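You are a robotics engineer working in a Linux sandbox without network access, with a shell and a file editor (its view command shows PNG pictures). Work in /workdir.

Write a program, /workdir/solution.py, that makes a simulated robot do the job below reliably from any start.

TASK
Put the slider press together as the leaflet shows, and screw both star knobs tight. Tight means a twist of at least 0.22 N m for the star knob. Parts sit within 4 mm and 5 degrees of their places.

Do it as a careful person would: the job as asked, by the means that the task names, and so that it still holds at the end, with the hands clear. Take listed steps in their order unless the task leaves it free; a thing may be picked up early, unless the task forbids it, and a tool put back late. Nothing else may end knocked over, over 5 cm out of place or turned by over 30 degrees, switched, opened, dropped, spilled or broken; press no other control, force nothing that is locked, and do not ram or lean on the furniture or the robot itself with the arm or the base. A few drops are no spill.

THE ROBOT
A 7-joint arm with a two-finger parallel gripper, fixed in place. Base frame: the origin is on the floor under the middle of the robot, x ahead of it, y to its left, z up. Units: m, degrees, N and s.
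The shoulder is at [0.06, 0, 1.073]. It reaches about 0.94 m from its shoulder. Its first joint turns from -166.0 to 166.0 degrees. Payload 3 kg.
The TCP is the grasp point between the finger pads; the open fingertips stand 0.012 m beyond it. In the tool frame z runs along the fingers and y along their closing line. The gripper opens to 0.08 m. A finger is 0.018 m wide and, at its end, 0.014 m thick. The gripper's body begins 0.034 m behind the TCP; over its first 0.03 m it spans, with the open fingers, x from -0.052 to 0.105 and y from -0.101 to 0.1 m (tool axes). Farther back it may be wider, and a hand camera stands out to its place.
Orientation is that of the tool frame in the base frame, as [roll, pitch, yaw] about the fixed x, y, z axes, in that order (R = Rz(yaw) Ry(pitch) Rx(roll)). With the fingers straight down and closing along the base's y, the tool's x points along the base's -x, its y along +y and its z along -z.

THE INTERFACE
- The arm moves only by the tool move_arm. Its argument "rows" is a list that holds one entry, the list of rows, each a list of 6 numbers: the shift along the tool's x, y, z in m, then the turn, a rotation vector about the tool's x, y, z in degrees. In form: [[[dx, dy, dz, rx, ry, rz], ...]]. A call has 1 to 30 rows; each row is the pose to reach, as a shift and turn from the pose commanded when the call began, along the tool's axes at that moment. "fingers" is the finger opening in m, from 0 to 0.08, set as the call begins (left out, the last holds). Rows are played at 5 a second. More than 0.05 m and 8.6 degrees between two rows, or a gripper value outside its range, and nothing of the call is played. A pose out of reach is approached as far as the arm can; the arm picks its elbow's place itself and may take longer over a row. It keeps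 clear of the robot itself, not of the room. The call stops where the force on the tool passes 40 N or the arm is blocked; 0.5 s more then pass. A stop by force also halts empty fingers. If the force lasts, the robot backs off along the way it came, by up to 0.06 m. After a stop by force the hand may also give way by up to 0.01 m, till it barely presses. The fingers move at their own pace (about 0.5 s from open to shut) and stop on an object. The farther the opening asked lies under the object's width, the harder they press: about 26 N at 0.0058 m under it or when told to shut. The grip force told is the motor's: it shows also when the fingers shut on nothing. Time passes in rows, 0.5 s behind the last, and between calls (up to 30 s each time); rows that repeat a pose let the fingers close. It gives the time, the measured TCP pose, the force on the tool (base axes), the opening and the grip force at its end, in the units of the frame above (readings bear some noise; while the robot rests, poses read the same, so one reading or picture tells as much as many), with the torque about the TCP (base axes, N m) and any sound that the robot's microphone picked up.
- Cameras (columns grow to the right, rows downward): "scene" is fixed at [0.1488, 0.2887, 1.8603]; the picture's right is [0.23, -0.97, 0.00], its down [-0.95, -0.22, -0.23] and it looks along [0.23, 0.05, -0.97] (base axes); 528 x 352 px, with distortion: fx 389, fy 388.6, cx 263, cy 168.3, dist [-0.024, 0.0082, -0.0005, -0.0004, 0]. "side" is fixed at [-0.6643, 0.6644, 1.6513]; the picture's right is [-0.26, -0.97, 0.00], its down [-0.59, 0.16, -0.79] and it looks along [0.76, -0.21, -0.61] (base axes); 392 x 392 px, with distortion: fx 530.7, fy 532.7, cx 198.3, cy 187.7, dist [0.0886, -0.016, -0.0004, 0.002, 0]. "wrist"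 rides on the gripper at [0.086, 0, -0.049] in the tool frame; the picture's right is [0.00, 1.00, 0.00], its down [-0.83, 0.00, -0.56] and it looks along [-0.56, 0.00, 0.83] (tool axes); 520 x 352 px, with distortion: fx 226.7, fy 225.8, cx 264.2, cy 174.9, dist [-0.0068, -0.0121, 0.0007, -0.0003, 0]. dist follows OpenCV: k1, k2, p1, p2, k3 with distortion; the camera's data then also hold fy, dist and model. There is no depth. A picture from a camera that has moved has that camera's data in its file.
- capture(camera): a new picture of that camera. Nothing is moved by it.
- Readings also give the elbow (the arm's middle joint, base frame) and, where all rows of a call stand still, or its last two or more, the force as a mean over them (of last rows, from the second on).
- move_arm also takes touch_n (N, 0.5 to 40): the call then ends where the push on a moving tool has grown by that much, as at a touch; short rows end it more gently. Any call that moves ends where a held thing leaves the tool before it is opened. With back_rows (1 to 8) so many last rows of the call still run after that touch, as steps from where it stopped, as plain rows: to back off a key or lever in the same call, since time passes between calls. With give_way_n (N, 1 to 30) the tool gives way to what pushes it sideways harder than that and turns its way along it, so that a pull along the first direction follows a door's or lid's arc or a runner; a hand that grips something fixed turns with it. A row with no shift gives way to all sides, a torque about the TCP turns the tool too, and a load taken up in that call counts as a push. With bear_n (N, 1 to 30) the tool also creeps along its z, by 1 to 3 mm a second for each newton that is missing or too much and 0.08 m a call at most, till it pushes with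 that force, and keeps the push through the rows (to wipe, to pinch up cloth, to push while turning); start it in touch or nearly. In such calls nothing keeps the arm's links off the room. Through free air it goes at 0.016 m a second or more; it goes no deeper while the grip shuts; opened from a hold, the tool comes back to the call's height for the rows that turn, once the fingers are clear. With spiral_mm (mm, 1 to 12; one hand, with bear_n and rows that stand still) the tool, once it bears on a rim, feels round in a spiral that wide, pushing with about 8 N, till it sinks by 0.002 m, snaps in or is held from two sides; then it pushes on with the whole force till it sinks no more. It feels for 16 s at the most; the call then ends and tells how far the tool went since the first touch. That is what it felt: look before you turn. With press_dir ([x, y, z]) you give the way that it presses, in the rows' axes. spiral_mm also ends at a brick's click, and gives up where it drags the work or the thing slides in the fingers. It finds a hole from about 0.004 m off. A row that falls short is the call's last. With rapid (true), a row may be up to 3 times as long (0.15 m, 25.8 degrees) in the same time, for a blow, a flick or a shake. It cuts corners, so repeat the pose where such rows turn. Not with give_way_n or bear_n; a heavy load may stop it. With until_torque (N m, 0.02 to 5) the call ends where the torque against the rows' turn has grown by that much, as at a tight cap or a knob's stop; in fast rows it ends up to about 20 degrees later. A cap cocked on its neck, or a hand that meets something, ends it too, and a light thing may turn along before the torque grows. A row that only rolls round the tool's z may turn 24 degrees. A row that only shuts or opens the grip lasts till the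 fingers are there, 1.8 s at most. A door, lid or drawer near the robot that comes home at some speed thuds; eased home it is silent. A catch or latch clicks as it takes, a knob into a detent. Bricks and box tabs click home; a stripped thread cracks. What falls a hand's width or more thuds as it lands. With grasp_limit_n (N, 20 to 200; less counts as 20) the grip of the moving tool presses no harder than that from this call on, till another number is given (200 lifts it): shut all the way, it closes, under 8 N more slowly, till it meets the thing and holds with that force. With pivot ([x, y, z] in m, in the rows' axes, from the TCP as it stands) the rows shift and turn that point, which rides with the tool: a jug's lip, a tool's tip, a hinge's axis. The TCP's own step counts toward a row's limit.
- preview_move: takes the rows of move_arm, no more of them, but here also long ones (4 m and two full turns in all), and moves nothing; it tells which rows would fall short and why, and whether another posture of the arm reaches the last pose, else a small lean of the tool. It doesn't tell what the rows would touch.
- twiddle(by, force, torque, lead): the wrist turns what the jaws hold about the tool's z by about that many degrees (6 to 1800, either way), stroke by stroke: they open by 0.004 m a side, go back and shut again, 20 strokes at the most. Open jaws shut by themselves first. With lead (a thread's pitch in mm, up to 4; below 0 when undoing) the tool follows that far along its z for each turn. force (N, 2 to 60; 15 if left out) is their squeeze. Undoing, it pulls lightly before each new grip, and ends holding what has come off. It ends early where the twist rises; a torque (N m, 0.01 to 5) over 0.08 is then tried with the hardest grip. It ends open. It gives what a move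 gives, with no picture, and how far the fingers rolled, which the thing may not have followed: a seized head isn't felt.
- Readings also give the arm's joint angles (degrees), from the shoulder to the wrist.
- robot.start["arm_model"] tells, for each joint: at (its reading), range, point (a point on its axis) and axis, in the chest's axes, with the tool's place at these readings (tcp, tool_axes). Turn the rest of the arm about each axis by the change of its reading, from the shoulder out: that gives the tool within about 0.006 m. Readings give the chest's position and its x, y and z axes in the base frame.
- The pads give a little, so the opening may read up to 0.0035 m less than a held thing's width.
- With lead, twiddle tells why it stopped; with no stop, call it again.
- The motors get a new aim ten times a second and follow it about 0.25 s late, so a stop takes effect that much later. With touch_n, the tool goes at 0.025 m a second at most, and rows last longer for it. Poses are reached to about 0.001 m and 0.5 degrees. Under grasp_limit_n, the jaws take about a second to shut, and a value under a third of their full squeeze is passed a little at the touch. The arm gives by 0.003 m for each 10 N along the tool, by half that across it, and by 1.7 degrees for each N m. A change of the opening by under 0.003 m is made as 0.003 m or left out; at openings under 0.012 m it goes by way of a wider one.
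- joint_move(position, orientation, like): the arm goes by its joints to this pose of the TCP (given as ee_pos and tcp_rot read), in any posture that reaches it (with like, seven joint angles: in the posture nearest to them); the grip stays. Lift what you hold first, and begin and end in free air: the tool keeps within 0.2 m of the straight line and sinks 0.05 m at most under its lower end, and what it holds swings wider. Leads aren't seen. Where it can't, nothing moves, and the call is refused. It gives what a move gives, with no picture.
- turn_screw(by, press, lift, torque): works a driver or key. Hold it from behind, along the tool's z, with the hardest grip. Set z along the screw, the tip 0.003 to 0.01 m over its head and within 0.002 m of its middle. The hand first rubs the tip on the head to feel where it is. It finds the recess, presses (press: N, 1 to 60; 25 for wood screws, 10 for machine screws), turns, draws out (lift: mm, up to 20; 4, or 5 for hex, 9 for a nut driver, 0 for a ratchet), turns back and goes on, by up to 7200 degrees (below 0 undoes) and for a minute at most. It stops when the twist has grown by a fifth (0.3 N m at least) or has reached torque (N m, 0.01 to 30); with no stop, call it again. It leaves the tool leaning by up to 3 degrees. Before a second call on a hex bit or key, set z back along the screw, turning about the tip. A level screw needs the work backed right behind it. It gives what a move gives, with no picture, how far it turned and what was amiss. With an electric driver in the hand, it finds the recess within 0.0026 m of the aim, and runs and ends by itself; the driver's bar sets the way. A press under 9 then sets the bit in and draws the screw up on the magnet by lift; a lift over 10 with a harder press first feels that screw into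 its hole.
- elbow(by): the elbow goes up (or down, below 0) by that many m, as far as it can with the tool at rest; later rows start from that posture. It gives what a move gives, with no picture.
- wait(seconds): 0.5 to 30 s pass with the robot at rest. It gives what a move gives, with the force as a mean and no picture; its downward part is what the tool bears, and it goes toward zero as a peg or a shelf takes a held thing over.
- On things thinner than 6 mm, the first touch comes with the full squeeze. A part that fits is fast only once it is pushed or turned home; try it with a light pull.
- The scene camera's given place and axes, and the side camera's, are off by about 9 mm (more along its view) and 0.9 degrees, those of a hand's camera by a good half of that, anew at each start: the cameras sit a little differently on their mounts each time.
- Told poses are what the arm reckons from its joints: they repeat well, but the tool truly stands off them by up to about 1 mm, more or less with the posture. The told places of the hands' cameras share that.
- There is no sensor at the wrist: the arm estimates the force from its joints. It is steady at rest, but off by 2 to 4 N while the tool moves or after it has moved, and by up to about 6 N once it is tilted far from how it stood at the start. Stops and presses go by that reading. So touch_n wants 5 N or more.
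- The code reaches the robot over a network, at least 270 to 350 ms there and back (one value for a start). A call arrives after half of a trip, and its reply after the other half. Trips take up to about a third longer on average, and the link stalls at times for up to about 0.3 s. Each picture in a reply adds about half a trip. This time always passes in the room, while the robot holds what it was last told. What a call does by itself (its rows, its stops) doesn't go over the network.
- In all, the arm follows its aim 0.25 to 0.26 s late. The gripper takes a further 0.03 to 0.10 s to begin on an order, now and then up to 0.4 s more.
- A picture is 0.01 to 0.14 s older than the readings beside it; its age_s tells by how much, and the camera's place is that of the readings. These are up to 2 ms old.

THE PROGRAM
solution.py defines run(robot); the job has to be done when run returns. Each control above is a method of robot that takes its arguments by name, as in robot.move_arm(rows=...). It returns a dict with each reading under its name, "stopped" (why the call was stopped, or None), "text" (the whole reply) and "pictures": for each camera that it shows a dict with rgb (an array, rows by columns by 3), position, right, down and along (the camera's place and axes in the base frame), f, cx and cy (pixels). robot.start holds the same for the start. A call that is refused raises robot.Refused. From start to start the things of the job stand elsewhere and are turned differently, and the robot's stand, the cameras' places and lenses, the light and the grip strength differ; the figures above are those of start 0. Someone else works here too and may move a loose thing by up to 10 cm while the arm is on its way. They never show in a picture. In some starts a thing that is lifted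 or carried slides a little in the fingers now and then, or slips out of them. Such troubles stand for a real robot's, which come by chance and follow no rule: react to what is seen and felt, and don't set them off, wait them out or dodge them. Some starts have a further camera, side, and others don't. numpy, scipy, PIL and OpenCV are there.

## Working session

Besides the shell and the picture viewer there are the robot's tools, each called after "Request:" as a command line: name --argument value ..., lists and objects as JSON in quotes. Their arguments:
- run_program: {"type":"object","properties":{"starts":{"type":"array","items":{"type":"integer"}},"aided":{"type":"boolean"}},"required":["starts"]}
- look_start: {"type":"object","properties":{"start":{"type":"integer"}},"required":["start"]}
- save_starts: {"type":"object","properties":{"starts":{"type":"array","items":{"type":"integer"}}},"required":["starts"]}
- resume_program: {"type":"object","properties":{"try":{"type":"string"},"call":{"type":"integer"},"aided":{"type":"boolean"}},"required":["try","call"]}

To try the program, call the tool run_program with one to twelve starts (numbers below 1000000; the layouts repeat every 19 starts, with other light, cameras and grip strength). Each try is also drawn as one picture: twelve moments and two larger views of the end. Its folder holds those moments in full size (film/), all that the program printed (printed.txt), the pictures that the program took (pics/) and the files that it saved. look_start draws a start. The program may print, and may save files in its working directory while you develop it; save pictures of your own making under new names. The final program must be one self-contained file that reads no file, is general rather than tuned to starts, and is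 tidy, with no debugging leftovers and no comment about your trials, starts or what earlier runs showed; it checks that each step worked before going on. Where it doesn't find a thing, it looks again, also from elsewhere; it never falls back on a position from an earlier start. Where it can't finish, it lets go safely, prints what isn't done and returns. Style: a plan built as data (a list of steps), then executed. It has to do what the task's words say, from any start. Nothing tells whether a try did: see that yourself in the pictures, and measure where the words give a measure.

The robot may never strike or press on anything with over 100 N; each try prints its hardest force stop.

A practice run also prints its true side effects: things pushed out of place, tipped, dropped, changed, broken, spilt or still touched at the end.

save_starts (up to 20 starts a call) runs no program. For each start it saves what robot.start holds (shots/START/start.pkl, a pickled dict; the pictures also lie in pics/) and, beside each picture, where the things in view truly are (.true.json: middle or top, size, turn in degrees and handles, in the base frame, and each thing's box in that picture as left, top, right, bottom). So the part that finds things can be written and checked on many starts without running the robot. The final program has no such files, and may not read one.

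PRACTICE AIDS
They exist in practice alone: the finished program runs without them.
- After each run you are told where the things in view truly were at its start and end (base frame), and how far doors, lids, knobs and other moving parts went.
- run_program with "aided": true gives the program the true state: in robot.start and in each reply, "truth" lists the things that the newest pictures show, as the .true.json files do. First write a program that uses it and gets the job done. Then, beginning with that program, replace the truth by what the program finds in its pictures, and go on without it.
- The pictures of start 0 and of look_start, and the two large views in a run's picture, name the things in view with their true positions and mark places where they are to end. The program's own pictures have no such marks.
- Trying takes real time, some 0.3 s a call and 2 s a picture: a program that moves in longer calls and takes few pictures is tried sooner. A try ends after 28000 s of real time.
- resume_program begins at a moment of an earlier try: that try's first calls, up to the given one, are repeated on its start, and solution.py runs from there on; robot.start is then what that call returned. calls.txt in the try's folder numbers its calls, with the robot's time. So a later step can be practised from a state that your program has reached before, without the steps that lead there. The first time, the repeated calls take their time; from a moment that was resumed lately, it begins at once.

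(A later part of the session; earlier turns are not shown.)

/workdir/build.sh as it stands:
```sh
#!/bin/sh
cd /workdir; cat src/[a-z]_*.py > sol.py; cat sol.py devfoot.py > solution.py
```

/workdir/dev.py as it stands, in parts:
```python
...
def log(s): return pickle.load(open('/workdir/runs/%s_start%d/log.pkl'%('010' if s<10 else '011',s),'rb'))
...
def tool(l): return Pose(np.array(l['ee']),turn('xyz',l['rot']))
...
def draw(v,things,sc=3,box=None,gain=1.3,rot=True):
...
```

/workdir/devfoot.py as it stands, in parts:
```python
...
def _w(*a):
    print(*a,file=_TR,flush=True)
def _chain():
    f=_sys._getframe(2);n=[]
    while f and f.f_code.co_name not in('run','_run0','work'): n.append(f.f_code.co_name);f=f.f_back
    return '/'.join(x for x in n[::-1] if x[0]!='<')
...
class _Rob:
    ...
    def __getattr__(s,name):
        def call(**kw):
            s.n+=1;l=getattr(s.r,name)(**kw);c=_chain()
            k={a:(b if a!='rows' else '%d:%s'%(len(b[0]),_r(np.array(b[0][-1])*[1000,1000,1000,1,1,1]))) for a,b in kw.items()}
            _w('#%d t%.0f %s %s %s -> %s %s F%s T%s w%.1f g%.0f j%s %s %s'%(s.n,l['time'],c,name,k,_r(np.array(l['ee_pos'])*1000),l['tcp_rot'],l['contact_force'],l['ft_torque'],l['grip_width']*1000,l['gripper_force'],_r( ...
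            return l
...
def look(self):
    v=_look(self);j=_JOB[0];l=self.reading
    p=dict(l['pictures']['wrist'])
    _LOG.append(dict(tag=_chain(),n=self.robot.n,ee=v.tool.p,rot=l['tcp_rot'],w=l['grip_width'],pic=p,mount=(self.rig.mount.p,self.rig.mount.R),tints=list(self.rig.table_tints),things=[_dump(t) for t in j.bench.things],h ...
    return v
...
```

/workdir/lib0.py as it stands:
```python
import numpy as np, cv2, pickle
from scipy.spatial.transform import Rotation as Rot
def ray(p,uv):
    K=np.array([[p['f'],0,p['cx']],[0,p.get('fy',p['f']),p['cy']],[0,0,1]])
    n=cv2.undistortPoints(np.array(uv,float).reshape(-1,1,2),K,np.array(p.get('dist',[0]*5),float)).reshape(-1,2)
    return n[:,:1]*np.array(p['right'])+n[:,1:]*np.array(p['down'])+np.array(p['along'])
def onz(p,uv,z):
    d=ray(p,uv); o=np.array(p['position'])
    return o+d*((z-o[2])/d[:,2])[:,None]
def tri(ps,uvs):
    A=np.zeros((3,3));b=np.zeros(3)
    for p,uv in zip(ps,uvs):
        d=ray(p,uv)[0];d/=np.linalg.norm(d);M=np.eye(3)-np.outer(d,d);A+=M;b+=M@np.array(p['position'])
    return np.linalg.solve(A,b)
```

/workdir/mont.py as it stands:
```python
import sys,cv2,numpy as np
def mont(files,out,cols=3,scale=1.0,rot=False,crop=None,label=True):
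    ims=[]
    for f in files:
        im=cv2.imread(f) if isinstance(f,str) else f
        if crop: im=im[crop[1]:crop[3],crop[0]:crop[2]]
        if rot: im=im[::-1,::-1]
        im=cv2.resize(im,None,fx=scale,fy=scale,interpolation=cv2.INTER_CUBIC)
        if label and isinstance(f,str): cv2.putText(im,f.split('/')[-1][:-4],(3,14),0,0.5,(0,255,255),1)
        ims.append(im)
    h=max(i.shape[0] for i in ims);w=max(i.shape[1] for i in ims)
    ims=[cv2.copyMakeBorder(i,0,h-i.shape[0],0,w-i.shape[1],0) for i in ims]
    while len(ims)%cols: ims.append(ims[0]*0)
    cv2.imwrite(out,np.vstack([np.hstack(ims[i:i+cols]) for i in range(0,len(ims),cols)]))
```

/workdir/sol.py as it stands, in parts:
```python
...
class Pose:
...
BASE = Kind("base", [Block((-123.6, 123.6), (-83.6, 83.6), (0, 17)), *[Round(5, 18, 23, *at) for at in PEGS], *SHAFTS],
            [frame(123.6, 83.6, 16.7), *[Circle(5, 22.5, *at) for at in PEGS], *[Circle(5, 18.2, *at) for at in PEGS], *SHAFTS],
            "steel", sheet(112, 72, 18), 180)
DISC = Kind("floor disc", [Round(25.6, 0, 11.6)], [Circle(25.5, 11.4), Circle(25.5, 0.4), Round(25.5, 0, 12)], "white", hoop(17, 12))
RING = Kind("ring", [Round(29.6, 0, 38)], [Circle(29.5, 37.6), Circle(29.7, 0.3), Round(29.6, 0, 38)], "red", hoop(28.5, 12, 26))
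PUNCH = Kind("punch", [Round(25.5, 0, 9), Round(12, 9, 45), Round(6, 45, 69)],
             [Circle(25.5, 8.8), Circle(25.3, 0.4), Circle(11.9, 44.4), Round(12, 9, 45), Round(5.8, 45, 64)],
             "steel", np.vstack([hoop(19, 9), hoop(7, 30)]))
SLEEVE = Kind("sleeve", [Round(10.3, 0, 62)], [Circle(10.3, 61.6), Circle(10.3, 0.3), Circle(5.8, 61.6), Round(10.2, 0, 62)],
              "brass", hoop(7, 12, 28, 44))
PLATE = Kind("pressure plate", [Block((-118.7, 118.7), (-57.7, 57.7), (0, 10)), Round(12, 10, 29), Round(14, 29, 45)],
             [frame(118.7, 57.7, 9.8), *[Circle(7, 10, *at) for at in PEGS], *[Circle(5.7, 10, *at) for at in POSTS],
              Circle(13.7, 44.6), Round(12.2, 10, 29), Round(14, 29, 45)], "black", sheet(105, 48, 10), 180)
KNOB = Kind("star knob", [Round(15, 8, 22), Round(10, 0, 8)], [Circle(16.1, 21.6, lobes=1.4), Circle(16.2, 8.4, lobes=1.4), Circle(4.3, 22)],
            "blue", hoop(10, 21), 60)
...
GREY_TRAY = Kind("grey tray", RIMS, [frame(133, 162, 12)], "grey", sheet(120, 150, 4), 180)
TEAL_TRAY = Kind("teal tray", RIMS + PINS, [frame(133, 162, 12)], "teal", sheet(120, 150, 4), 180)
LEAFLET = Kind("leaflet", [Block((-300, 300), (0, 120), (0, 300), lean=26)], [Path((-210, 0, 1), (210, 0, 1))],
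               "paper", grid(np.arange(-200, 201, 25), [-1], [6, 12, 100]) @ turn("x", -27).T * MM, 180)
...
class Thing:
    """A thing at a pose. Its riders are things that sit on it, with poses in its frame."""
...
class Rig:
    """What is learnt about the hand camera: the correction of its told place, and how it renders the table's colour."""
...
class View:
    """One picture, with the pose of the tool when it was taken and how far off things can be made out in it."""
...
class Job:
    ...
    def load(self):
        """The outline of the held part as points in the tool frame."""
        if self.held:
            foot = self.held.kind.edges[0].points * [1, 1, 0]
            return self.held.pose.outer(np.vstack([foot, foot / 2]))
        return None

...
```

Request:
run_program --starts '[0,9,18]'

```text
start 0: the program crashed; ended at 3 s after 3 calls; force stops 0; side effects: none; picture: runs/012_start0/film.png
truly, at the start (base frame, m): press base middle [0.497, 0.385, 0.793], turned -140.0 degrees; floor disc middle [0.072, 0.673, 0.746], turned 72.0 degrees; mould ring middle [0.19, 0.668, 0.763], turned -45.0 degrees; patty punch middle [0.38, 0.623, 0.778], turned -45.0 degrees; floor disc middle [0.235, 0.479, 0.75], turned -45.0 degrees; mould ring middle [0.308, 0.551, 0.763], turned -45.0 degrees; patty punch middle [0.601, 0.183, 0.778], turned -117.0 degrees; floor disc middle [0.261, 0.619, 0.75], turned 19.0 degrees; mould ring middle [0.262, 0.74, 0.763], turned -45.0 degrees; patty punch middle [0.675, 0.15, 0.778], turned -42.0 degrees; floor disc middle [0.141, 0.594, 0.75], turned 69.0 degrees; mould ring middle [0.321, 0.682, 0.763], turned -45.0 degrees; patty punch middle [0.752, 0.092, 0.778], turned -28.0 degrees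; pressure plate middle [0.75, 0.234, 0.767], turned -42.0 degrees; spacer sleeve middle [0.581, 0.093, 0.775], turned -121.0 degrees; spacer sleeve middle [0.717, 0.016, 0.775], turned 100.0 degrees
truly, at the end (base frame, m): press base middle [0.497, 0.385, 0.793], turned -140.0 degrees; floor disc middle [0.072, 0.673, 0.746], turned 72.0 degrees; mould ring middle [0.19, 0.668, 0.763], turned -45.0 degrees; patty punch middle [0.38, 0.623, 0.778], turned -45.0 degrees; floor disc middle [0.235, 0.479, 0.75], turned -45.0 degrees; mould ring middle [0.308, 0.551, 0.763], turned -45.0 degrees; patty punch middle [0.601, 0.183, 0.778], turned -117.0 degrees; floor disc middle [0.261, 0.619, 0.75], turned 19.0 degrees; mould ring middle [0.262, 0.74, 0.763], turned -45.0 degrees; patty punch middle [0.675, 0.15, 0.778], turned -42.0 degrees; floor disc middle [0.141, 0.594, 0.75], turned 69.0 degrees; mould ring middle [0.321, 0.682, 0.763], turned -45.0 degrees; patty punch middle [0.752, 0.092, 0.778], turned -28.0 degrees; pressure plate middle [0.75, 0.234, 0.767], turned -42.0 degrees; spacer sleeve middle [0.581, 0.093, 0.775], turned -121.0 degrees; spacer sleeve middle [0.717, 0.016, 0.775], turned 100.0 degrees
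Traceback (most recent call last):
  File "solution.py", line 984, in run
    try: _run0(_Rob(robot))
         ~~~~~^^^^^^^^^^^^^
  File "solution.py", line 937, in run
    Job(robot).work()
    ~~~~~~~~~~~~~~~^^
  File "solution.py", line 925, in work
    self.survey()
    ~~~~~~~~~~~^^
  File "solution.py", line 772, in survey
    views = [self.find_base()]
             ~~~~~~~~~~~~~~^^
  File "solution.py", line 761, in find_base
    view = self.look_at(spot)
  File "solution.py", line 752, in look_at
    return self.arm.look()
           ~~~~~~~~~~~~~^^
  File "solution.py", line 964, in look
    v=_look(self);j=_JOB[0];l=self.reading
  File "solution.py", line 570, in look
    self.reading = self.robot.capture(camera="wrist")
                   ~~~~~~~~~~~~~~~~~~^^^^^^^^^^^^^^^^
  File "solution.py", line 958, in call
    _w('#%d t%.0f %s %s %s -> %s %s F%s T%s w%.1f g%.0f j%s %s %s'%(s.n,l['time'],c,name,k,_r(np.array(l['ee_pos'])*1000),l['tcp_rot'],l['contact_force'],l['ft_torque'],l['grip_width']*1000,l['gripper_force'],_r(l['joint angles'],0),l['stopped'] or '',{a:b for a,b in l.items() if a in('fingers rolled','strokes') or 'reach' in a or 'sound' in a or 'heard' in a} or ''))
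                                                                        ~^^^^^^^^
KeyError: 'time'

start 9: the program crashed; ended at 4 s after 3 calls; force stops 0; side effects: none; picture: runs/012_start9/film.png
truly, at the start (base frame, m): press base middle [0.578, 0.439, 0.793], turned 67.0 degrees; floor disc middle [0.224, 0.631, 0.75], turned -45.0 degrees; mould ring middle [0.186, 0.722, 0.759], turned -160.0 degrees; patty punch middle [0.486, 0.658, 0.778], turned -45.0 degrees; floor disc middle [0.342, 0.514, 0.75], turned -45.0 degrees; mould ring middle [0.414, 0.586, 0.763], turned -45.0 degrees; patty punch middle [0.798, -0.019, 0.774], turned -33.0 degrees; floor disc middle [0.355, 0.645, 0.75], turned -45.0 degrees; mould ring middle [0.315, 0.735, 0.763], turned 23.0 degrees; patty punch middle [0.761, 0.206, 0.778], turned -48.0 degrees; floor disc middle [0.283, 0.573, 0.75], turned -45.0 degrees; mould ring middle [0.427, 0.717, 0.763], turned -45.0 degrees; patty punch middle [0.817, 0.145, 0.778], turned -48.0 degrees; pressure plate middle [0.845, 0.282, 0.767], turned -48.0 degrees; spacer sleeve middle [0.894, 0.09, 0.771], turned 15.0 degrees; spacer sleeve middle [0.651, 0.161, 0.775], turned 31.0 degrees
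truly, at the end (base frame, m): press base middle [0.578, 0.439, 0.793], turned 67.0 degrees; floor disc middle [0.224, 0.631, 0.75], turned -45.0 degrees; mould ring middle [0.186, 0.722, 0.759], turned -160.0 degrees; patty punch middle [0.486, 0.658, 0.778], turned -45.0 degrees; floor disc middle [0.342, 0.514, 0.75], turned -45.0 degrees; mould ring middle [0.414, 0.586, 0.763], turned -45.0 degrees; patty punch middle [0.798, -0.019, 0.774], turned -33.0 degrees; floor disc middle [0.355, 0.645, 0.75], turned -45.0 degrees; mould ring middle [0.315, 0.735, 0.763], turned 23.0 degrees; patty punch middle [0.761, 0.206, 0.778], turned -48.0 degrees; floor disc middle [0.283, 0.573, 0.75], turned -45.0 degrees; mould ring middle [0.427, 0.717, 0.763], turned -45.0 degrees; patty punch middle [0.817, 0.145, 0.778], turned -48.0 degrees; pressure plate middle [0.845, 0.282, 0.767], turned -48.0 degrees; spacer sleeve middle [0.894, 0.09, 0.771], turned 15.0 degrees; spacer sleeve middle [0.651, 0.161, 0.775], turned 31.0 degrees
Traceback (most recent call last):
  File "solution.py", line 984, in run
    try: _run0(_Rob(robot))
         ~~~~~^^^^^^^^^^^^^
  File "solution.py", line 937, in run
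    Job(robot).work()
    ~~~~~~~~~~~~~~~^^
  File "solution.py", line 925, in work
    self.survey()
    ~~~~~~~~~~~^^
  File "solution.py", line 772, in survey
    views = [self.find_base()]
             ~~~~~~~~~~~~~~^^
  File "solution.py", line 761, in find_base
    view = self.look_at(spot)
  File "solution.py", line 752, in look_at
    return self.arm.look()
           ~~~~~~~~~~~~~^^
  File "solution.py", line 964, in look
    v=_look(self);j=_JOB[0];l=self.reading
  File "solution.py", line 570, in look
    self.reading = self.robot.capture(camera="wrist")
                   ~~~~~~~~~~~~~~~~~~^^^^^^^^^^^^^^^^
  File "solution.py", line 958, in call
    _w('#%d t%.0f %s %s %s -> %s %s F%s T%s w%.1f g%.0f j%s %s %s'%(s.n,l['time'],c,name,k,_r(np.array(l['ee_pos'])*1000),l['tcp_rot'],l['contact_force'],l['ft_torque'],l['grip_width']*1000,l['gripper_force'],_r(l['joint angles'],0),l['stopped'] or '',{a:b for a,b in l.items() if a in('fingers rolled','strokes') or 'reach' in a or 'sound' in a or 'heard' in a} or ''))
                                                                        ~^^^^^^^^
KeyError: 'time'

start 18: the program crashed; ended at 2 s after 2 calls; force stops 0; side effects: none; picture: runs/012_start18/film.png
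truly, at the start (base frame, m): press base middle [0.532, 0.354, 0.793], turned -155.0 degrees; floor disc middle [0.268, 0.6, 0.75], turned -156.0 degrees; mould ring middle [0.126, 0.589, 0.759], turned 138.0 degrees; patty punch middle [0.45, 0.552, 0.778], turned -45.0 degrees; floor disc middle [0.28, 0.389, 0.75], turned -72.0 degrees; mould ring middle [0.378, 0.48, 0.763], turned -45.0 degrees; patty punch middle [0.925, 0.021, 0.774], turned -74.0 degrees; floor disc middle [0.32, 0.539, 0.75], turned -45.0 degrees; mould ring middle [0.222, 0.684, 0.759], turned -19.0 degrees; patty punch middle [0.718, 0.085, 0.778], turned 82.0 degrees; floor disc middle [0.223, 0.476, 0.75], turned -15.0 degrees; mould ring middle [0.383, 0.642, 0.763], turned -15.0 degrees; patty punch middle [0.761, 0.004, 0.778], turned -9.0 degrees; pressure plate middle [0.818, 0.175, 0.767], turned -45.0 degrees; spacer sleeve middle [0.677, 0.15, 0.775], turned -45.0 degrees; spacer sleeve middle [0.766, -0.108, 0.771], turned -150.0 degrees
truly, at the end (base frame, m): press base middle [0.532, 0.354, 0.793], turned -155.0 degrees; floor disc middle [0.268, 0.6, 0.75], turned -156.0 degrees; mould ring middle [0.126, 0.589, 0.759], turned 138.0 degrees; patty punch middle [0.45, 0.552, 0.778], turned -45.0 degrees; floor disc middle [0.28, 0.389, 0.75], turned -72.0 degrees; mould ring middle [0.378, 0.48, 0.763], turned -45.0 degrees; patty punch middle [0.925, 0.021, 0.774], turned -74.0 degrees; floor disc middle [0.32, 0.539, 0.75], turned -45.0 degrees; mould ring middle [0.222, 0.684, 0.759], turned -19.0 degrees; patty punch middle [0.718, 0.085, 0.778], turned 82.0 degrees; floor disc middle [0.223, 0.476, 0.75], turned -15.0 degrees; mould ring middle [0.383, 0.642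, 0.763], turned -15.0 degrees; patty punch middle [0.761, 0.004, 0.778], turned -9.0 degrees; pressure plate middle [0.818, 0.175, 0.767], turned -45.0 degrees; spacer sleeve middle [0.677, 0.15, 0.775], turned -45.0 degrees; spacer sleeve middle [0.766, -0.108, 0.771], turned -150.0 degrees
Traceback (most recent call last):
  File "solution.py", line 984, in run
    try: _run0(_Rob(robot))
         ~~~~~^^^^^^^^^^^^^
  File "solution.py", line 937, in run
    Job(robot).work()
    ~~~~~~~~~~~~~~~^^
  File "solution.py", line 925, in work
    self.survey()
    ~~~~~~~~~~~^^
  File "solution.py", line 772, in survey
    views = [self.find_base()]
             ~~~~~~~~~~~~~~^^
  File "solution.py", line 761, in find_base
    view = self.look_at(spot)
  File "solution.py", line 752, in look_at
    return self.arm.look()
           ~~~~~~~~~~~~~^^
  File "solution.py", line 964, in look
    v=_look(self);j=_JOB[0];l=self.reading
  File "solution.py", line 570, in look
    self.reading = self.robot.capture(camera="wrist")
                   ~~~~~~~~~~~~~~~~~~^^^^^^^^^^^^^^^^
  File "solution.py", line 958, in call
    _w('#%d t%.0f %s %s %s -> %s %s F%s T%s w%.1f g%.0f j%s %s %s'%(s.n,l['time'],c,name,k,_r(np.array(l['ee_pos'])*1000),l['tcp_rot'],l['contact_force'],l['ft_torque'],l['grip_width']*1000,l['gripper_force'],_r(l['joint angles'],0),l['stopped'] or '',{a:b for a,b in l.items() if a in('fingers rolled','strokes') or 'reach' in a or 'sound' in a or 'heard' in a} or ''))
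                                                                        ~^^^^^^^^
KeyError: 'time'
```

```bash
cd /workdir; python - <<'E'
import re
s=open('src/c_arm.py').read()
s=s.replace('''        self.reading = self.robot.capture(camera="wrist")
        picture = self.reading["pictures"]["wrist"]
''','''        picture = self.robot.capture(camera="wrist")["pictures"]["wrist"]
''')
open('src/c_arm.py','w').write(s)
s=open('devfoot.py').read()
s=s.replace("l=getattr(s.r,name)(**kw);c=_chain()\n","l=getattr(s.r,name)(**kw);c=_chain()\n            if name=='capture': s.cap=l;_w('#%d %s capture'%(s.n,c));return l\n")
s=s.replace("p=dict(l['pictures']['wrist'])","p=dict(self.robot.cap['pictures']['wrist'])").replace("truth=l.get('truth')","truth=self.robot.cap.get('truth')")
open('devfoot.py','w').write(s)
E
./build.sh; cat runs/012_start0/trace.txt; grep -n capture -A6 lib0.py | head -40
```

```text
#1 t1 survey/rise/go/move move_arm {'rows': '1:[0.0, 0.0, -17.9, 0.0, 0.0, 0.0]'} -> [400.2, -34.8, 1040.2] [180.0, 0.1, 180.0] F[0.6, 0.5, -0.9] T[0.12, 0.32, 0.03] w80.1 g0 j[-5.0, -36.0, -1.0, 157.0, -0.0, 58.0, -6.0]  
#2 t3 survey/find_base/look_at/travel/go/move move_arm {'rows': '5:[-174.8, 34.8, 29.0, 0.0, 8.1, -0.0]', 'fingers': 0.08} -> [575.5, 0.2, 1011.1] [-179.7, -7.9, 179.9] F[-0.1, -0.2, -1.0] T[0.18, 0.12, -0.03] w80.1 g0 j[-3.0, 3.0, 3.0, 123.0, -0.0, 62.0, 0.0]  
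```

Request:
run_program --starts '[0,18]'

```text
start 0: the program ran to its end; ended at 388 s after 232 calls; force stops 0; side effects: sp sleeve0 is still touched; picture: runs/013_start0/film.png
truly, at the start (base frame, m): press base middle [0.497, 0.385, 0.793], turned -140.0 degrees; floor disc middle [0.072, 0.673, 0.746], turned 72.0 degrees; mould ring middle [0.19, 0.668, 0.763], turned -45.0 degrees; patty punch middle [0.38, 0.623, 0.778], turned -45.0 degrees; floor disc middle [0.235, 0.479, 0.75], turned -45.0 degrees; mould ring middle [0.308, 0.551, 0.763], turned -45.0 degrees; patty punch middle [0.601, 0.183, 0.778], turned -117.0 degrees; floor disc middle [0.261, 0.619, 0.75], turned 19.0 degrees; mould ring middle [0.262, 0.74, 0.763], turned -45.0 degrees; patty punch middle [0.675, 0.15, 0.778], turned -42.0 degrees; floor disc middle [0.141, 0.594, 0.75], turned 69.0 degrees; mould ring middle [0.321, 0.682, 0.763], turned -45.0 degrees; patty punch middle [0.752, 0.092, 0.778], turned -28.0 degrees; pressure plate middle [0.75, 0.234, 0.767], turned -42.0 degrees; spacer sleeve middle [0.581, 0.093, 0.775], turned -121.0 degrees; spacer sleeve middle [0.717, 0.016, 0.775], turned 100.0 degrees
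truly, at the end (base frame, m): press base middle [0.497, 0.385, 0.793], turned -140.0 degrees; floor disc middle [0.503, 0.446, 0.764], turned -10.0 degrees; mould ring middle [0.558, 0.381, 0.777], turned -76.0 degrees; patty punch middle [0.503, 0.447, 0.804], turned -74.0 degrees; floor disc middle [0.435, 0.39, 0.764], turned -106.0 degrees; mould ring middle [0.435, 0.389, 0.777], turned -101.0 degrees; patty punch middle [0.49, 0.323, 0.804], turned -103.0 degrees; floor disc middle [0.491, 0.324, 0.764], turned 71.0 degrees; mould ring middle [0.49, 0.324, 0.777], turned 30.0 degrees; patty punch middle [0.435, 0.388, 0.804], turned -24.0 degrees; floor disc middle [0.558, 0.38, 0.764], turned 71.0 degrees; mould ring middle [0.503, 0.446, 0.777], turned -86.0 degrees; patty punch middle [0.559, 0.381, 0.804], turned 28.0 degrees; pressure plate middle [0.75, 0.234, 0.767], turned -42.0 degrees; spacer sleeve middle [0.581, 0.093, 0.775], turned -122.0 degrees; spacer sleeve middle [0.717, 0.016, 0.775], turned 100.0 degrees
seated floor disc (44, 43, 18)
seated floor disc (44, -43, 18)
seated floor disc (-44, 43, 18)
seated floor disc (-44, -43, 18)
seated ring (44, 43, 18)
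seated ring (44, -43, 18)
seated ring (-44, 43, 18)
seated ring (-44, -43, 18)
seated punch (44, 43, 30)
seated punch (44, -43, 30)
seated punch (-44, 43, 30)
seated punch (-44, -43, 30)
not done: there is no room to seat the sleeve as it is held

start 18: the program ran to its end; ended at 82 s after 35 calls; force stops 0; side effects: sp disc3 is still touched; picture: runs/013_start18/film.png
truly, at the start (base frame, m): press base middle [0.532, 0.354, 0.793], turned -155.0 degrees; floor disc middle [0.268, 0.6, 0.75], turned -156.0 degrees; mould ring middle [0.126, 0.589, 0.759], turned 138.0 degrees; patty punch middle [0.45, 0.552, 0.778], turned -45.0 degrees; floor disc middle [0.28, 0.389, 0.75], turned -72.0 degrees; mould ring middle [0.378, 0.48, 0.763], turned -45.0 degrees; patty punch middle [0.925, 0.021, 0.774], turned -74.0 degrees; floor disc middle [0.32, 0.539, 0.75], turned -45.0 degrees; mould ring middle [0.222, 0.684, 0.759], turned -19.0 degrees; patty punch middle [0.718, 0.085, 0.778], turned 82.0 degrees; floor disc middle [0.223, 0.476, 0.75], turned -15.0 degrees; mould ring middle [0.383, 0.642, 0.763], turned -15.0 degrees; patty punch middle [0.761, 0.004, 0.778], turned -9.0 degrees; pressure plate middle [0.818, 0.175, 0.767], turned -45.0 degrees; spacer sleeve middle [0.677, 0.15, 0.775], turned -45.0 degrees; spacer sleeve middle [0.766, -0.108, 0.771], turned -150.0 degrees
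truly, at the end (base frame, m): press base middle [0.532, 0.354, 0.793], turned -155.0 degrees; floor disc middle [0.268, 0.6, 0.75], turned -156.0 degrees; mould ring middle [0.126, 0.589, 0.759], turned 138.0 degrees; patty punch middle [0.45, 0.552, 0.778], turned -45.0 degrees; floor disc middle [0.28, 0.389, 0.75], turned -72.0 degrees; mould ring middle [0.378, 0.48, 0.763], turned -45.0 degrees; patty punch middle [0.925, 0.021, 0.774], turned -74.0 degrees; floor disc middle [0.32, 0.539, 0.75], turned -45.0 degrees; mould ring middle [0.222, 0.684, 0.759], turned -19.0 degrees; patty punch middle [0.718, 0.085, 0.778], turned 82.0 degrees; floor disc middle [0.554, 0.411, 0.795], turned -61.0 degrees; mould ring middle [0.383, 0.642, 0.763], turned -15.0 degrees; patty punch middle [0.761, 0.004, 0.778], turned -9.0 degrees; pressure plate middle [0.818, 0.175, 0.767], turned -45.0 degrees; spacer sleeve middle [0.677, 0.15, 0.775], turned -45.0 degrees; spacer sleeve middle [0.766, -0.108, 0.771], turned -150.0 degrees
not done: the base has been moved
```

```bash
cd /workdir; grep -E "confirm|hold" runs/013_start0/trace.txt | cut -c1-150; echo; tail -22 runs/013_start18/trace.txt | cut -c1-260
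```

```text
   confirm floor disc True d [-0.47, 0.1, 0.0] yaw 0.01 at [71.2, 673.2, 740.0] ev 0.72
   hold floor disc was [0.3, 0.0, 14.7] d [0.2, 0.1, -0.1] rot [-0.0, -1.5, -0.1] ev 0.12
   confirm base True d [0.06, 0.15, 0.0] yaw -0.32 at [495.9, 385.3, 740.0] ev 0.49
   confirm base True d [-0.13, -0.1, 0.0] yaw 0.01 at [495.7, 385.2, 740.0] ev 0.62
   confirm floor disc True d [-1.01, 0.28, 0.0] yaw 0.01 at [140.1, 594.3, 744.0] ev 0.84
   hold floor disc was [0.0, 0.0, 14.4] d [-0.2, -0.3, -0.1] rot [0.0, -1.4, 0.0] ev 0.00
   confirm base True d [0.02, 0.52, 0.0] yaw 0.34 at [495.8, 385.8, 740.0] ev 0.57
   confirm base True d [0.02, -0.19, 0.0] yaw -0.23 at [495.8, 385.6, 740.0] ev 0.75
   confirm floor disc True d [-0.09, 0.02, 0.0] yaw 0.02 at [234.6, 478.7, 744.0] ev 0.67
   hold floor disc was [-0.2, 0.0, 14.6] d [0.4, 0.2, 0.0] rot [0.0, -1.2, 0.0] ev 0.10
   confirm base True d [0.22, -0.25, 0.0] yaw -0.00 at [496.0, 385.3, 740.0] ev 0.52
   confirm base True d [-0.06, 0.37, 0.0] yaw 0.06 at [495.9, 385.7, 740.0] ev 0.69
   confirm floor disc True d [-0.19, 0.91, 0.0] yaw 0.01 at [259.7, 619.8, 744.0] ev 0.76
   hold floor disc was [0.2, 0.0, 14.4] d [-0.8, 0.4, -0.4] rot [0.0, -1.5, 0.1] ev 0.13
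   confirm base True d [-0.25, 0.41, 0.0] yaw -0.22 at [495.7, 386.1, 740.0] ev 0.69
   confirm base True d [0.09, -0.13, 0.0] yaw 0.05 at [495.8, 386.0, 740.0] ev 0.79
   confirm ring True d [-0.18, 0.86, 0.0] yaw -0.13 at [320.2, 682.6, 744.0] ev 0.84
   hold ring was [0.3, 0.0, 35.5] d [0.2, 0.3, -0.8] rot [0.3, -0.1, 0.1] ev 0.81
   confirm base True d [0.21, -0.48, 0.0] yaw 0.31 at [496.0, 385.5, 740.0] ev 0.61
   confirm base True d [0.06, 0.23, 0.0] yaw -0.02 at [496.1, 385.7, 740.0] ev 0.76
   confirm ring True d [-0.45, 1.18, 0.0] yaw -0.05 at [189.3, 669.3, 744.0] ev 0.83
   hold ring was [-0.5, 0.0, 34.9] d [0.9, 0.9, -0.8] rot [0.0, 0.4, 0.1] ev 0.88
   confirm base True d [-0.08, -0.1, 0.0] yaw -0.57 at [496.0, 385.6, 740.0] ev 0.67
   confirm base True d [-0.23, 1.26, 0.0] yaw 0.15 at [495.7, 386.9, 740.0] ev 0.72
   confirm ring True d [-0.27, 0.72, 0.0] yaw -0.08 at [306.7, 551.8, 744.0] ev 0.86
   hold ring was [-0.3, 0.0, 35.1] d [0.0, 0.0, -1.1] rot [0.1, -0.4, 0.1] ev 0.87
   confirm base True d [0.11, -1.24, 0.0] yaw 0.57 at [495.9, 385.6, 740.0] ev 0.62
   confirm base True d [0.03, 0.05, 0.0] yaw -0.30 at [495.9, 385.7, 740.0] ev 0.77
   confirm ring True d [-0.6, 1.15, 0.0] yaw -0.12 at [261.3, 741.6, 744.0] ev 0.85
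   hold ring was [-0.5, 0.0, 35.3] d [0.1, -0.1, -0.9] rot [0.2, -0.2, -0.1] ev 0.82
   confirm base True d [-0.2, 0.36, 0.0] yaw 0.59 at [495.7, 386.1, 740.0] ev 0.70
   confirm base True d [0.09, -0.02, 0.0] yaw -0.05 at [495.8, 386.0, 740.0] ev 0.79
   confirm punch True d [-0.26, 0.53, 0.0] yaw -0.00 at [378.7, 623.9, 744.0] ev 0.77
   hold punch was [-0.5, 0.0, 41.3] d [-0.5, 0.5, -0.4] rot [0.1, -1.1, 0.1] ev 0.70
   confirm base True d [0.06, -0.07, 0.0] yaw -0.45 at [495.8, 386.0, 740.0] ev 0.60
   confirm base True d [-0.01, 0.11, 0.0] yaw 0.00 at [495.8, 386.1, 740.0] ev 0.67
   confirm punch True d [0.47, 0.26, 0.0] yaw -0.07 at [751.1, 92.4, 744.0] ev 0.84
   hold punch was [0.5, 0.0, 41.8] d [-0.8, 0.2, -0.8] rot [0.1, -1.2, 0.2] ev 0.68
   confirm base True d [-0.06, 0.61, 0.0] yaw 0.04 at [495.8, 386.7, 740.0] ev 0.65
   confirm base True d [0.31, -0.11, 0.0] yaw 0.23 at [496.1, 386.6, 740.0] ev 0.81
   confirm punch True d [2.08, 0.93, 0.0] yaw 0.02 at [676.0, 151.2, 744.0] ev 0.73
   hold punch was [0.2, 0.0, 41.4] d [1.3, -0.1, -0.6] rot [0.0, -1.1, 0.1] ev 0.70
   confirm base True d [0.23, -0.28, 0.0] yaw 0.16 at [496.3, 386.3, 740.0] ev 0.74
   confirm base True d [0.02, -0.34, 0.0] yaw 0.17 at [496.3, 386.0, 740.0] ev 0.75
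   confirm punch True d [0.25, 0.26, 0.0] yaw 0.02 at [600.3, 183.4, 744.0] ev 0.77
   hold punch was [-0.4, 0.0, 42.7] d [-0.1, 0.3, -1.4] rot [0.0, -1.5, 0.0] ev 0.70
   confirm base True d [-1.2, -0.44, 0.0] yaw -0.30 at [495.1, 385.5, 740.0] ev 0.76
   confirm base True d [0.43, 0.4, 0.0] yaw -0.28 at [495.6, 385.9, 740.0] ev 0.83
   confirm sleeve True d [0.22, 0.14, 0.0] yaw -0.04 at [580.5, 93.5, 744.0] ev 0.81

#17 survey/look_at/look/look capture
#18 t29 survey/look_at/travel/rise/go/move move_arm {'rows': '1:[0.1, 0.0, -21.9, 0.0, -0.0, 0.0]'} -> [490.2, 394.2, 926.2] [180.0, -0.3, 136.5] F[-1.8, -1.8, 1.6] T[0.25, -0.24, -0.13] w80.1 g0 j[28.0, 17.0, 14.0, 119.0, -6.0, 44.0, 90.0]  
#19 t33 survey/look_at/travel/go/move move_arm {'rows': '13:[-61.7, 3.9, -0.1, 15.5, 18.0, -78.9]', 'fingers': 0.08} -> [537.9, 355.0, 925.1] [179.8, -22.2, -143.3] F[-2.0, -0.6, -0.9] T[0.02, -0.16, -0.12] w80.1 g0 j[17.0, 32.0, 23.0, 95.0, -11.0, 78.0, 7.0] 
#20 survey/look_at/look/look capture
#21 t37 survey/look_at/travel/go/move move_arm {'rows': '14:[2.4, -60.1, 21.7, 16.6, -17.8, -83.7]', 'fingers': 0.08} -> [565.5, 300.9, 907.0] [180.0, -0.1, -58.6] F[-0.2, -1.0, -0.8] T[0.01, 0.08, -0.07] w80.1 g0 j[-6.0, 24.0, 38.0, 118.0, -21.0, 44.0, -76.0]
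#22 survey/look_at/look/look capture
#23 t38 survey/look_at/travel/rise/go/move move_arm {'rows': '1:[0.0, 0.0, -28.6, 0.0, 0.0, 0.0]'} -> [565.3, 300.5, 934.8] [-179.9, -0.1, -58.7] F[1.0, -2.2, -1.9] T[0.24, 0.12, -0.05] w80.1 g0 j[-7.0, 21.0, 40.0, 118.0, -18.0, 47.0, -78.0]  
#24 t42 survey/look_at/travel/go/move move_arm {'rows': '14:[-59.6, -4.6, -0.9, 14.8, 16.0, -84.2]', 'fingers': 0.08} -> [537.5, 353.7, 935.6] [-179.9, -20.3, 26.6] F[1.4, -1.5, 1.8] T[0.23, 0.15, 0.04] w80.1 g0 j[-13.0, 20.0, 48.0, 129.0, -44.0, 23.0, -137.0]
#25 survey/look_at/look/look capture
#26 t68 fetch/travel/go/move move_arm {'rows': '19:[-231.6, -249.5, -25.0, -22.4, -11.1, 125.0]', 'fingers': 0.065} -> [224.1, 476.3, 878.8] [179.9, -0.1, -100.3] F[1.8, -1.3, 0.9] T[0.11, 0.17, -0.03] w65.1 g0 j[27.0, 15.0, 42.0, 136.0, -19.0, 34.0, 4.0]  
#27 t69 fetch/travel/go/move move_arm {'rows': '2:[0.8, 0.2, 50.6, 0.1, -0.1, -0.3]'} -> [223.3, 475.9, 828.4] [-179.8, 0.0, -99.6] F[0.4, -1.1, -0.6] T[0.1, 0.13, 0.01] w65.1 g0 j[32.0, 23.0, 35.0, 135.0, -29.0, 29.0, 11.0]  
#28 fetch/look/look capture
   confirm floor disc True d [-0.77, 0.1, 0.0] yaw 0.01 at [224.2, 475.4, 744.0] ev 0.81
#29 t72 fetch/go/move move_arm {'rows': '3:[0.2, 0.6, 35.2, -0.2, 0.0, 0.4]', 'touch_n': 12} -> [222.8, 474.5, 793.1] [-179.9, 0.0, -100.3] F[-1.6, -1.8, -0.2] T[0.18, -0.17, 0.05] w65.1 g0 j[35.0, 28.0, 32.0, 134.0, -35.0, 26.0, 16.0]  
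#30 t74 fetch/go/move move_arm {'rows': '7:[-1.2, 0.3, 34.9, -0.1, -0.0, -0.3]', 'touch_n': 12} -> [223.1, 476.3, 758.8] [180.0, -0.1, -99.7] F[-2.1, -0.2, 1.6] T[0.03, -0.19, -0.06] w65.1 g0 j[39.0, 34.0, 27.0, 132.0, -40.0, 23.0, 19.0]  
#31 t76 fetch/grip move_arm {'rows': '3:[0.0, 0.0, 0.0, 0.0, 0.0, 0.0]', 'fingers': 0.0} -> [223.1, 476.2, 758.6] [180.0, -0.1, -99.7] F[-2.4, -0.4, 1.6] T[0.04, -0.22, -0.02] w50.8 g34 j[39.0, 34.0, 27.0, 132.0, -40.0, 23.0, 19.0]  
#32 t78 seat/travel/rise/go/move move_arm {'rows': '5:[0.2, 0.0, -121.0, 0.0, 0.0, 0.0]'} -> [223.7, 475.7, 879.3] [179.7, -0.3, -99.8] F[0.2, -1.3, -0.8] T[0.17, 0.04, -0.26] w50.8 g35 j[25.0, 16.0, 44.0, 136.0, -19.0, 34.0, 4.0]  
#33 t80 seat/travel/go/move move_arm {'rows': '8:[6.8, -336.7, -2.0, 0.1, -0.3, 45.5]'} -> [554.0, 411.6, 880.0] [179.7, 0.2, -145.2] F[0.7, -1.4, 1.1] T[0.04, 0.16, -0.1] w50.8 g35 j[18.0, 32.0, 24.0, 106.0, -17.0, 45.0, 16.0]  
#34 t82 seat/travel/go/move move_arm {'rows': '3:[-0.0, -0.5, 76.4, 0.3, 0.3, 0.1]'} -> [555.0, 411.4, 803.2] [-179.6, -0.2, -145.5] F[-0.2, -2.0, -1.3] T[0.18, -0.02, -0.11] w50.8 g35 j[20.0, 41.0, 21.0, 104.0, -22.0, 39.0, 19.0]  
#35 seat/look/look capture
   hold floor disc was [0.5, 0.0, 14.9] d [0.1, 0.5, -0.6] rot [-0.0, -1.3, -0.1] ev 0.30
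   confirm base False d [0.0, 0.0, 0.0] yaw 0.00 at [533.4, 353.6, 740.0] ev 0.37
```

View /workdir/runs/013_start0/film.png

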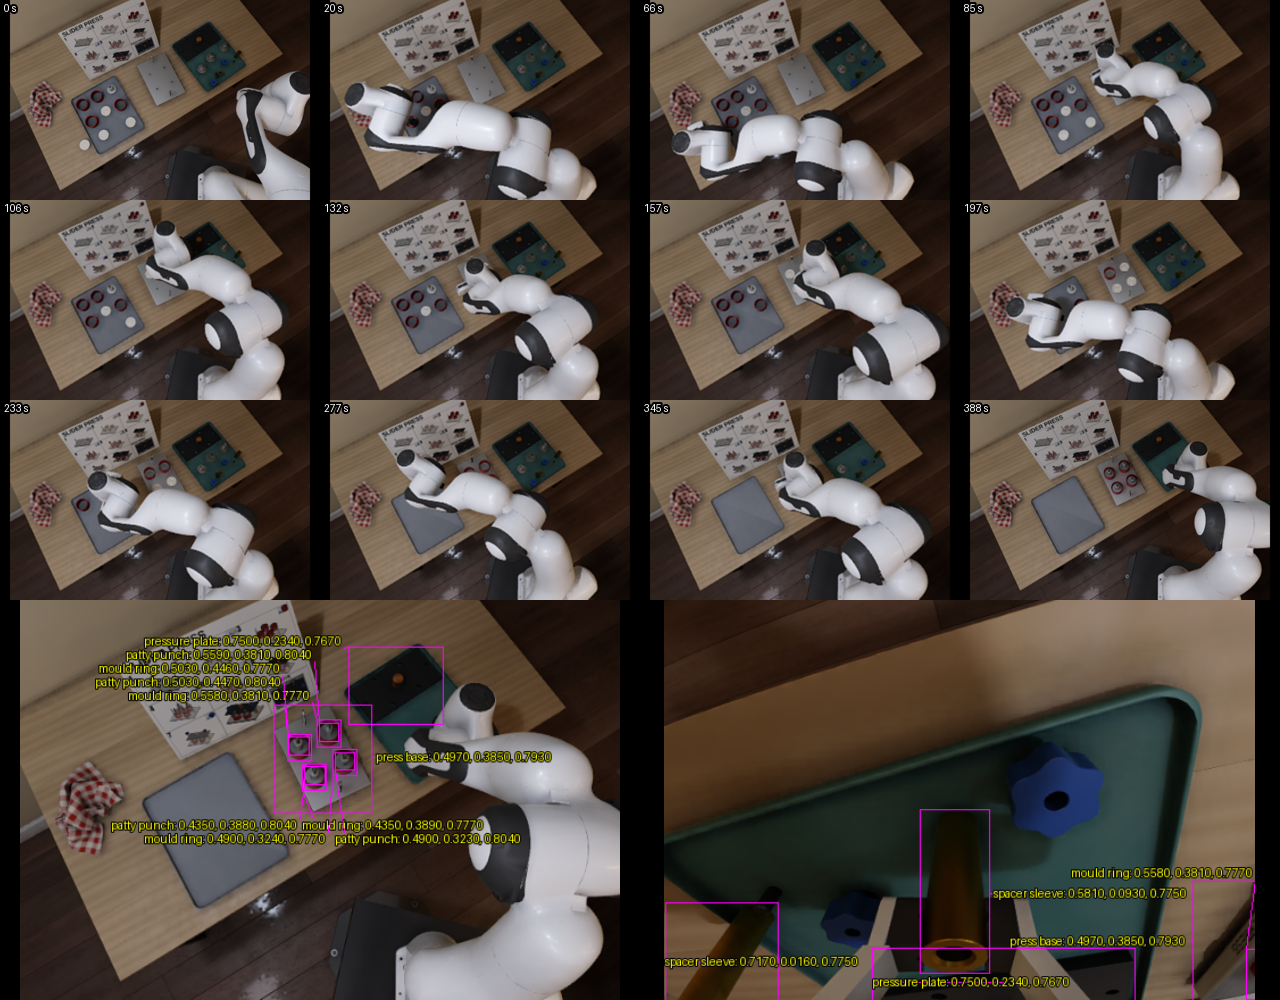

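```bash
cd /workdir; cat >> dev.py <<'E'
ALLK={k.name:k for k in (BASE,DISC,RING,PUNCH,SLEEVE,PLATE,KNOB,GREY_TRAY,TEAL_TRAY,LEAFLET)}
def undump(d): return d and Thing(ALLK[d[0]],Pose(d[1].copy(),d[2].copy()),[undump(r) for r in d[3]])
def rlog(name): return pickle.load(open(f'/workdir/runs/{name}/log.pkl','rb'))
def lview(l):
    rig=Rig(Pose(*l['mount']),list(l['tints']));v=View(l['pic'],tool(l),l['w'],rig)
    T=[undump(d) for d in l['things']];h=undump(l['held'])
    if h: h.pose=v.tool@h.pose
    return v,T,h
def sheetof(name,sel,out,sc=1,cols=3,marks=True):
    L=[l for l in rlog(name) if sel(l)];ims=[]
    for l in L:
        v,T,h=lview(l);im=draw(v,(T+([h] if h else [])) if marks else [],sc)
        cv2.putText(im,'%d %s'%(l['n'],l['tag'][:30]),(4,16),0,.5,(0,255,255),1);ims.append(im)
    while len(ims)%cols: ims.append(0*ims[0])
    cv2.imwrite(out,np.vstack([np.hstack(ims[i:i+cols]) for i in range(0,len(ims),cols)]))
E
python - <<'E'
from dev import *
L=rlog('013_start18');L0=rlog('013_start0')
ims=[]
for l in [L[-1]]+[l for l in L0 if l['tag'].startswith('seat')][:3]:
    v,T,h=lview(l);ims.append(draw(v,T+([h] if h else []),2)[::1])
im=np.vstack([np.hstack(ims[:2]),np.hstack(ims[2:])]);cv2.imwrite('v/a.png',cv2.resize(im,None,fx=.75,fy=.75,interpolation=cv2.INTER_AREA))
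E
```

```text
(no output)
```

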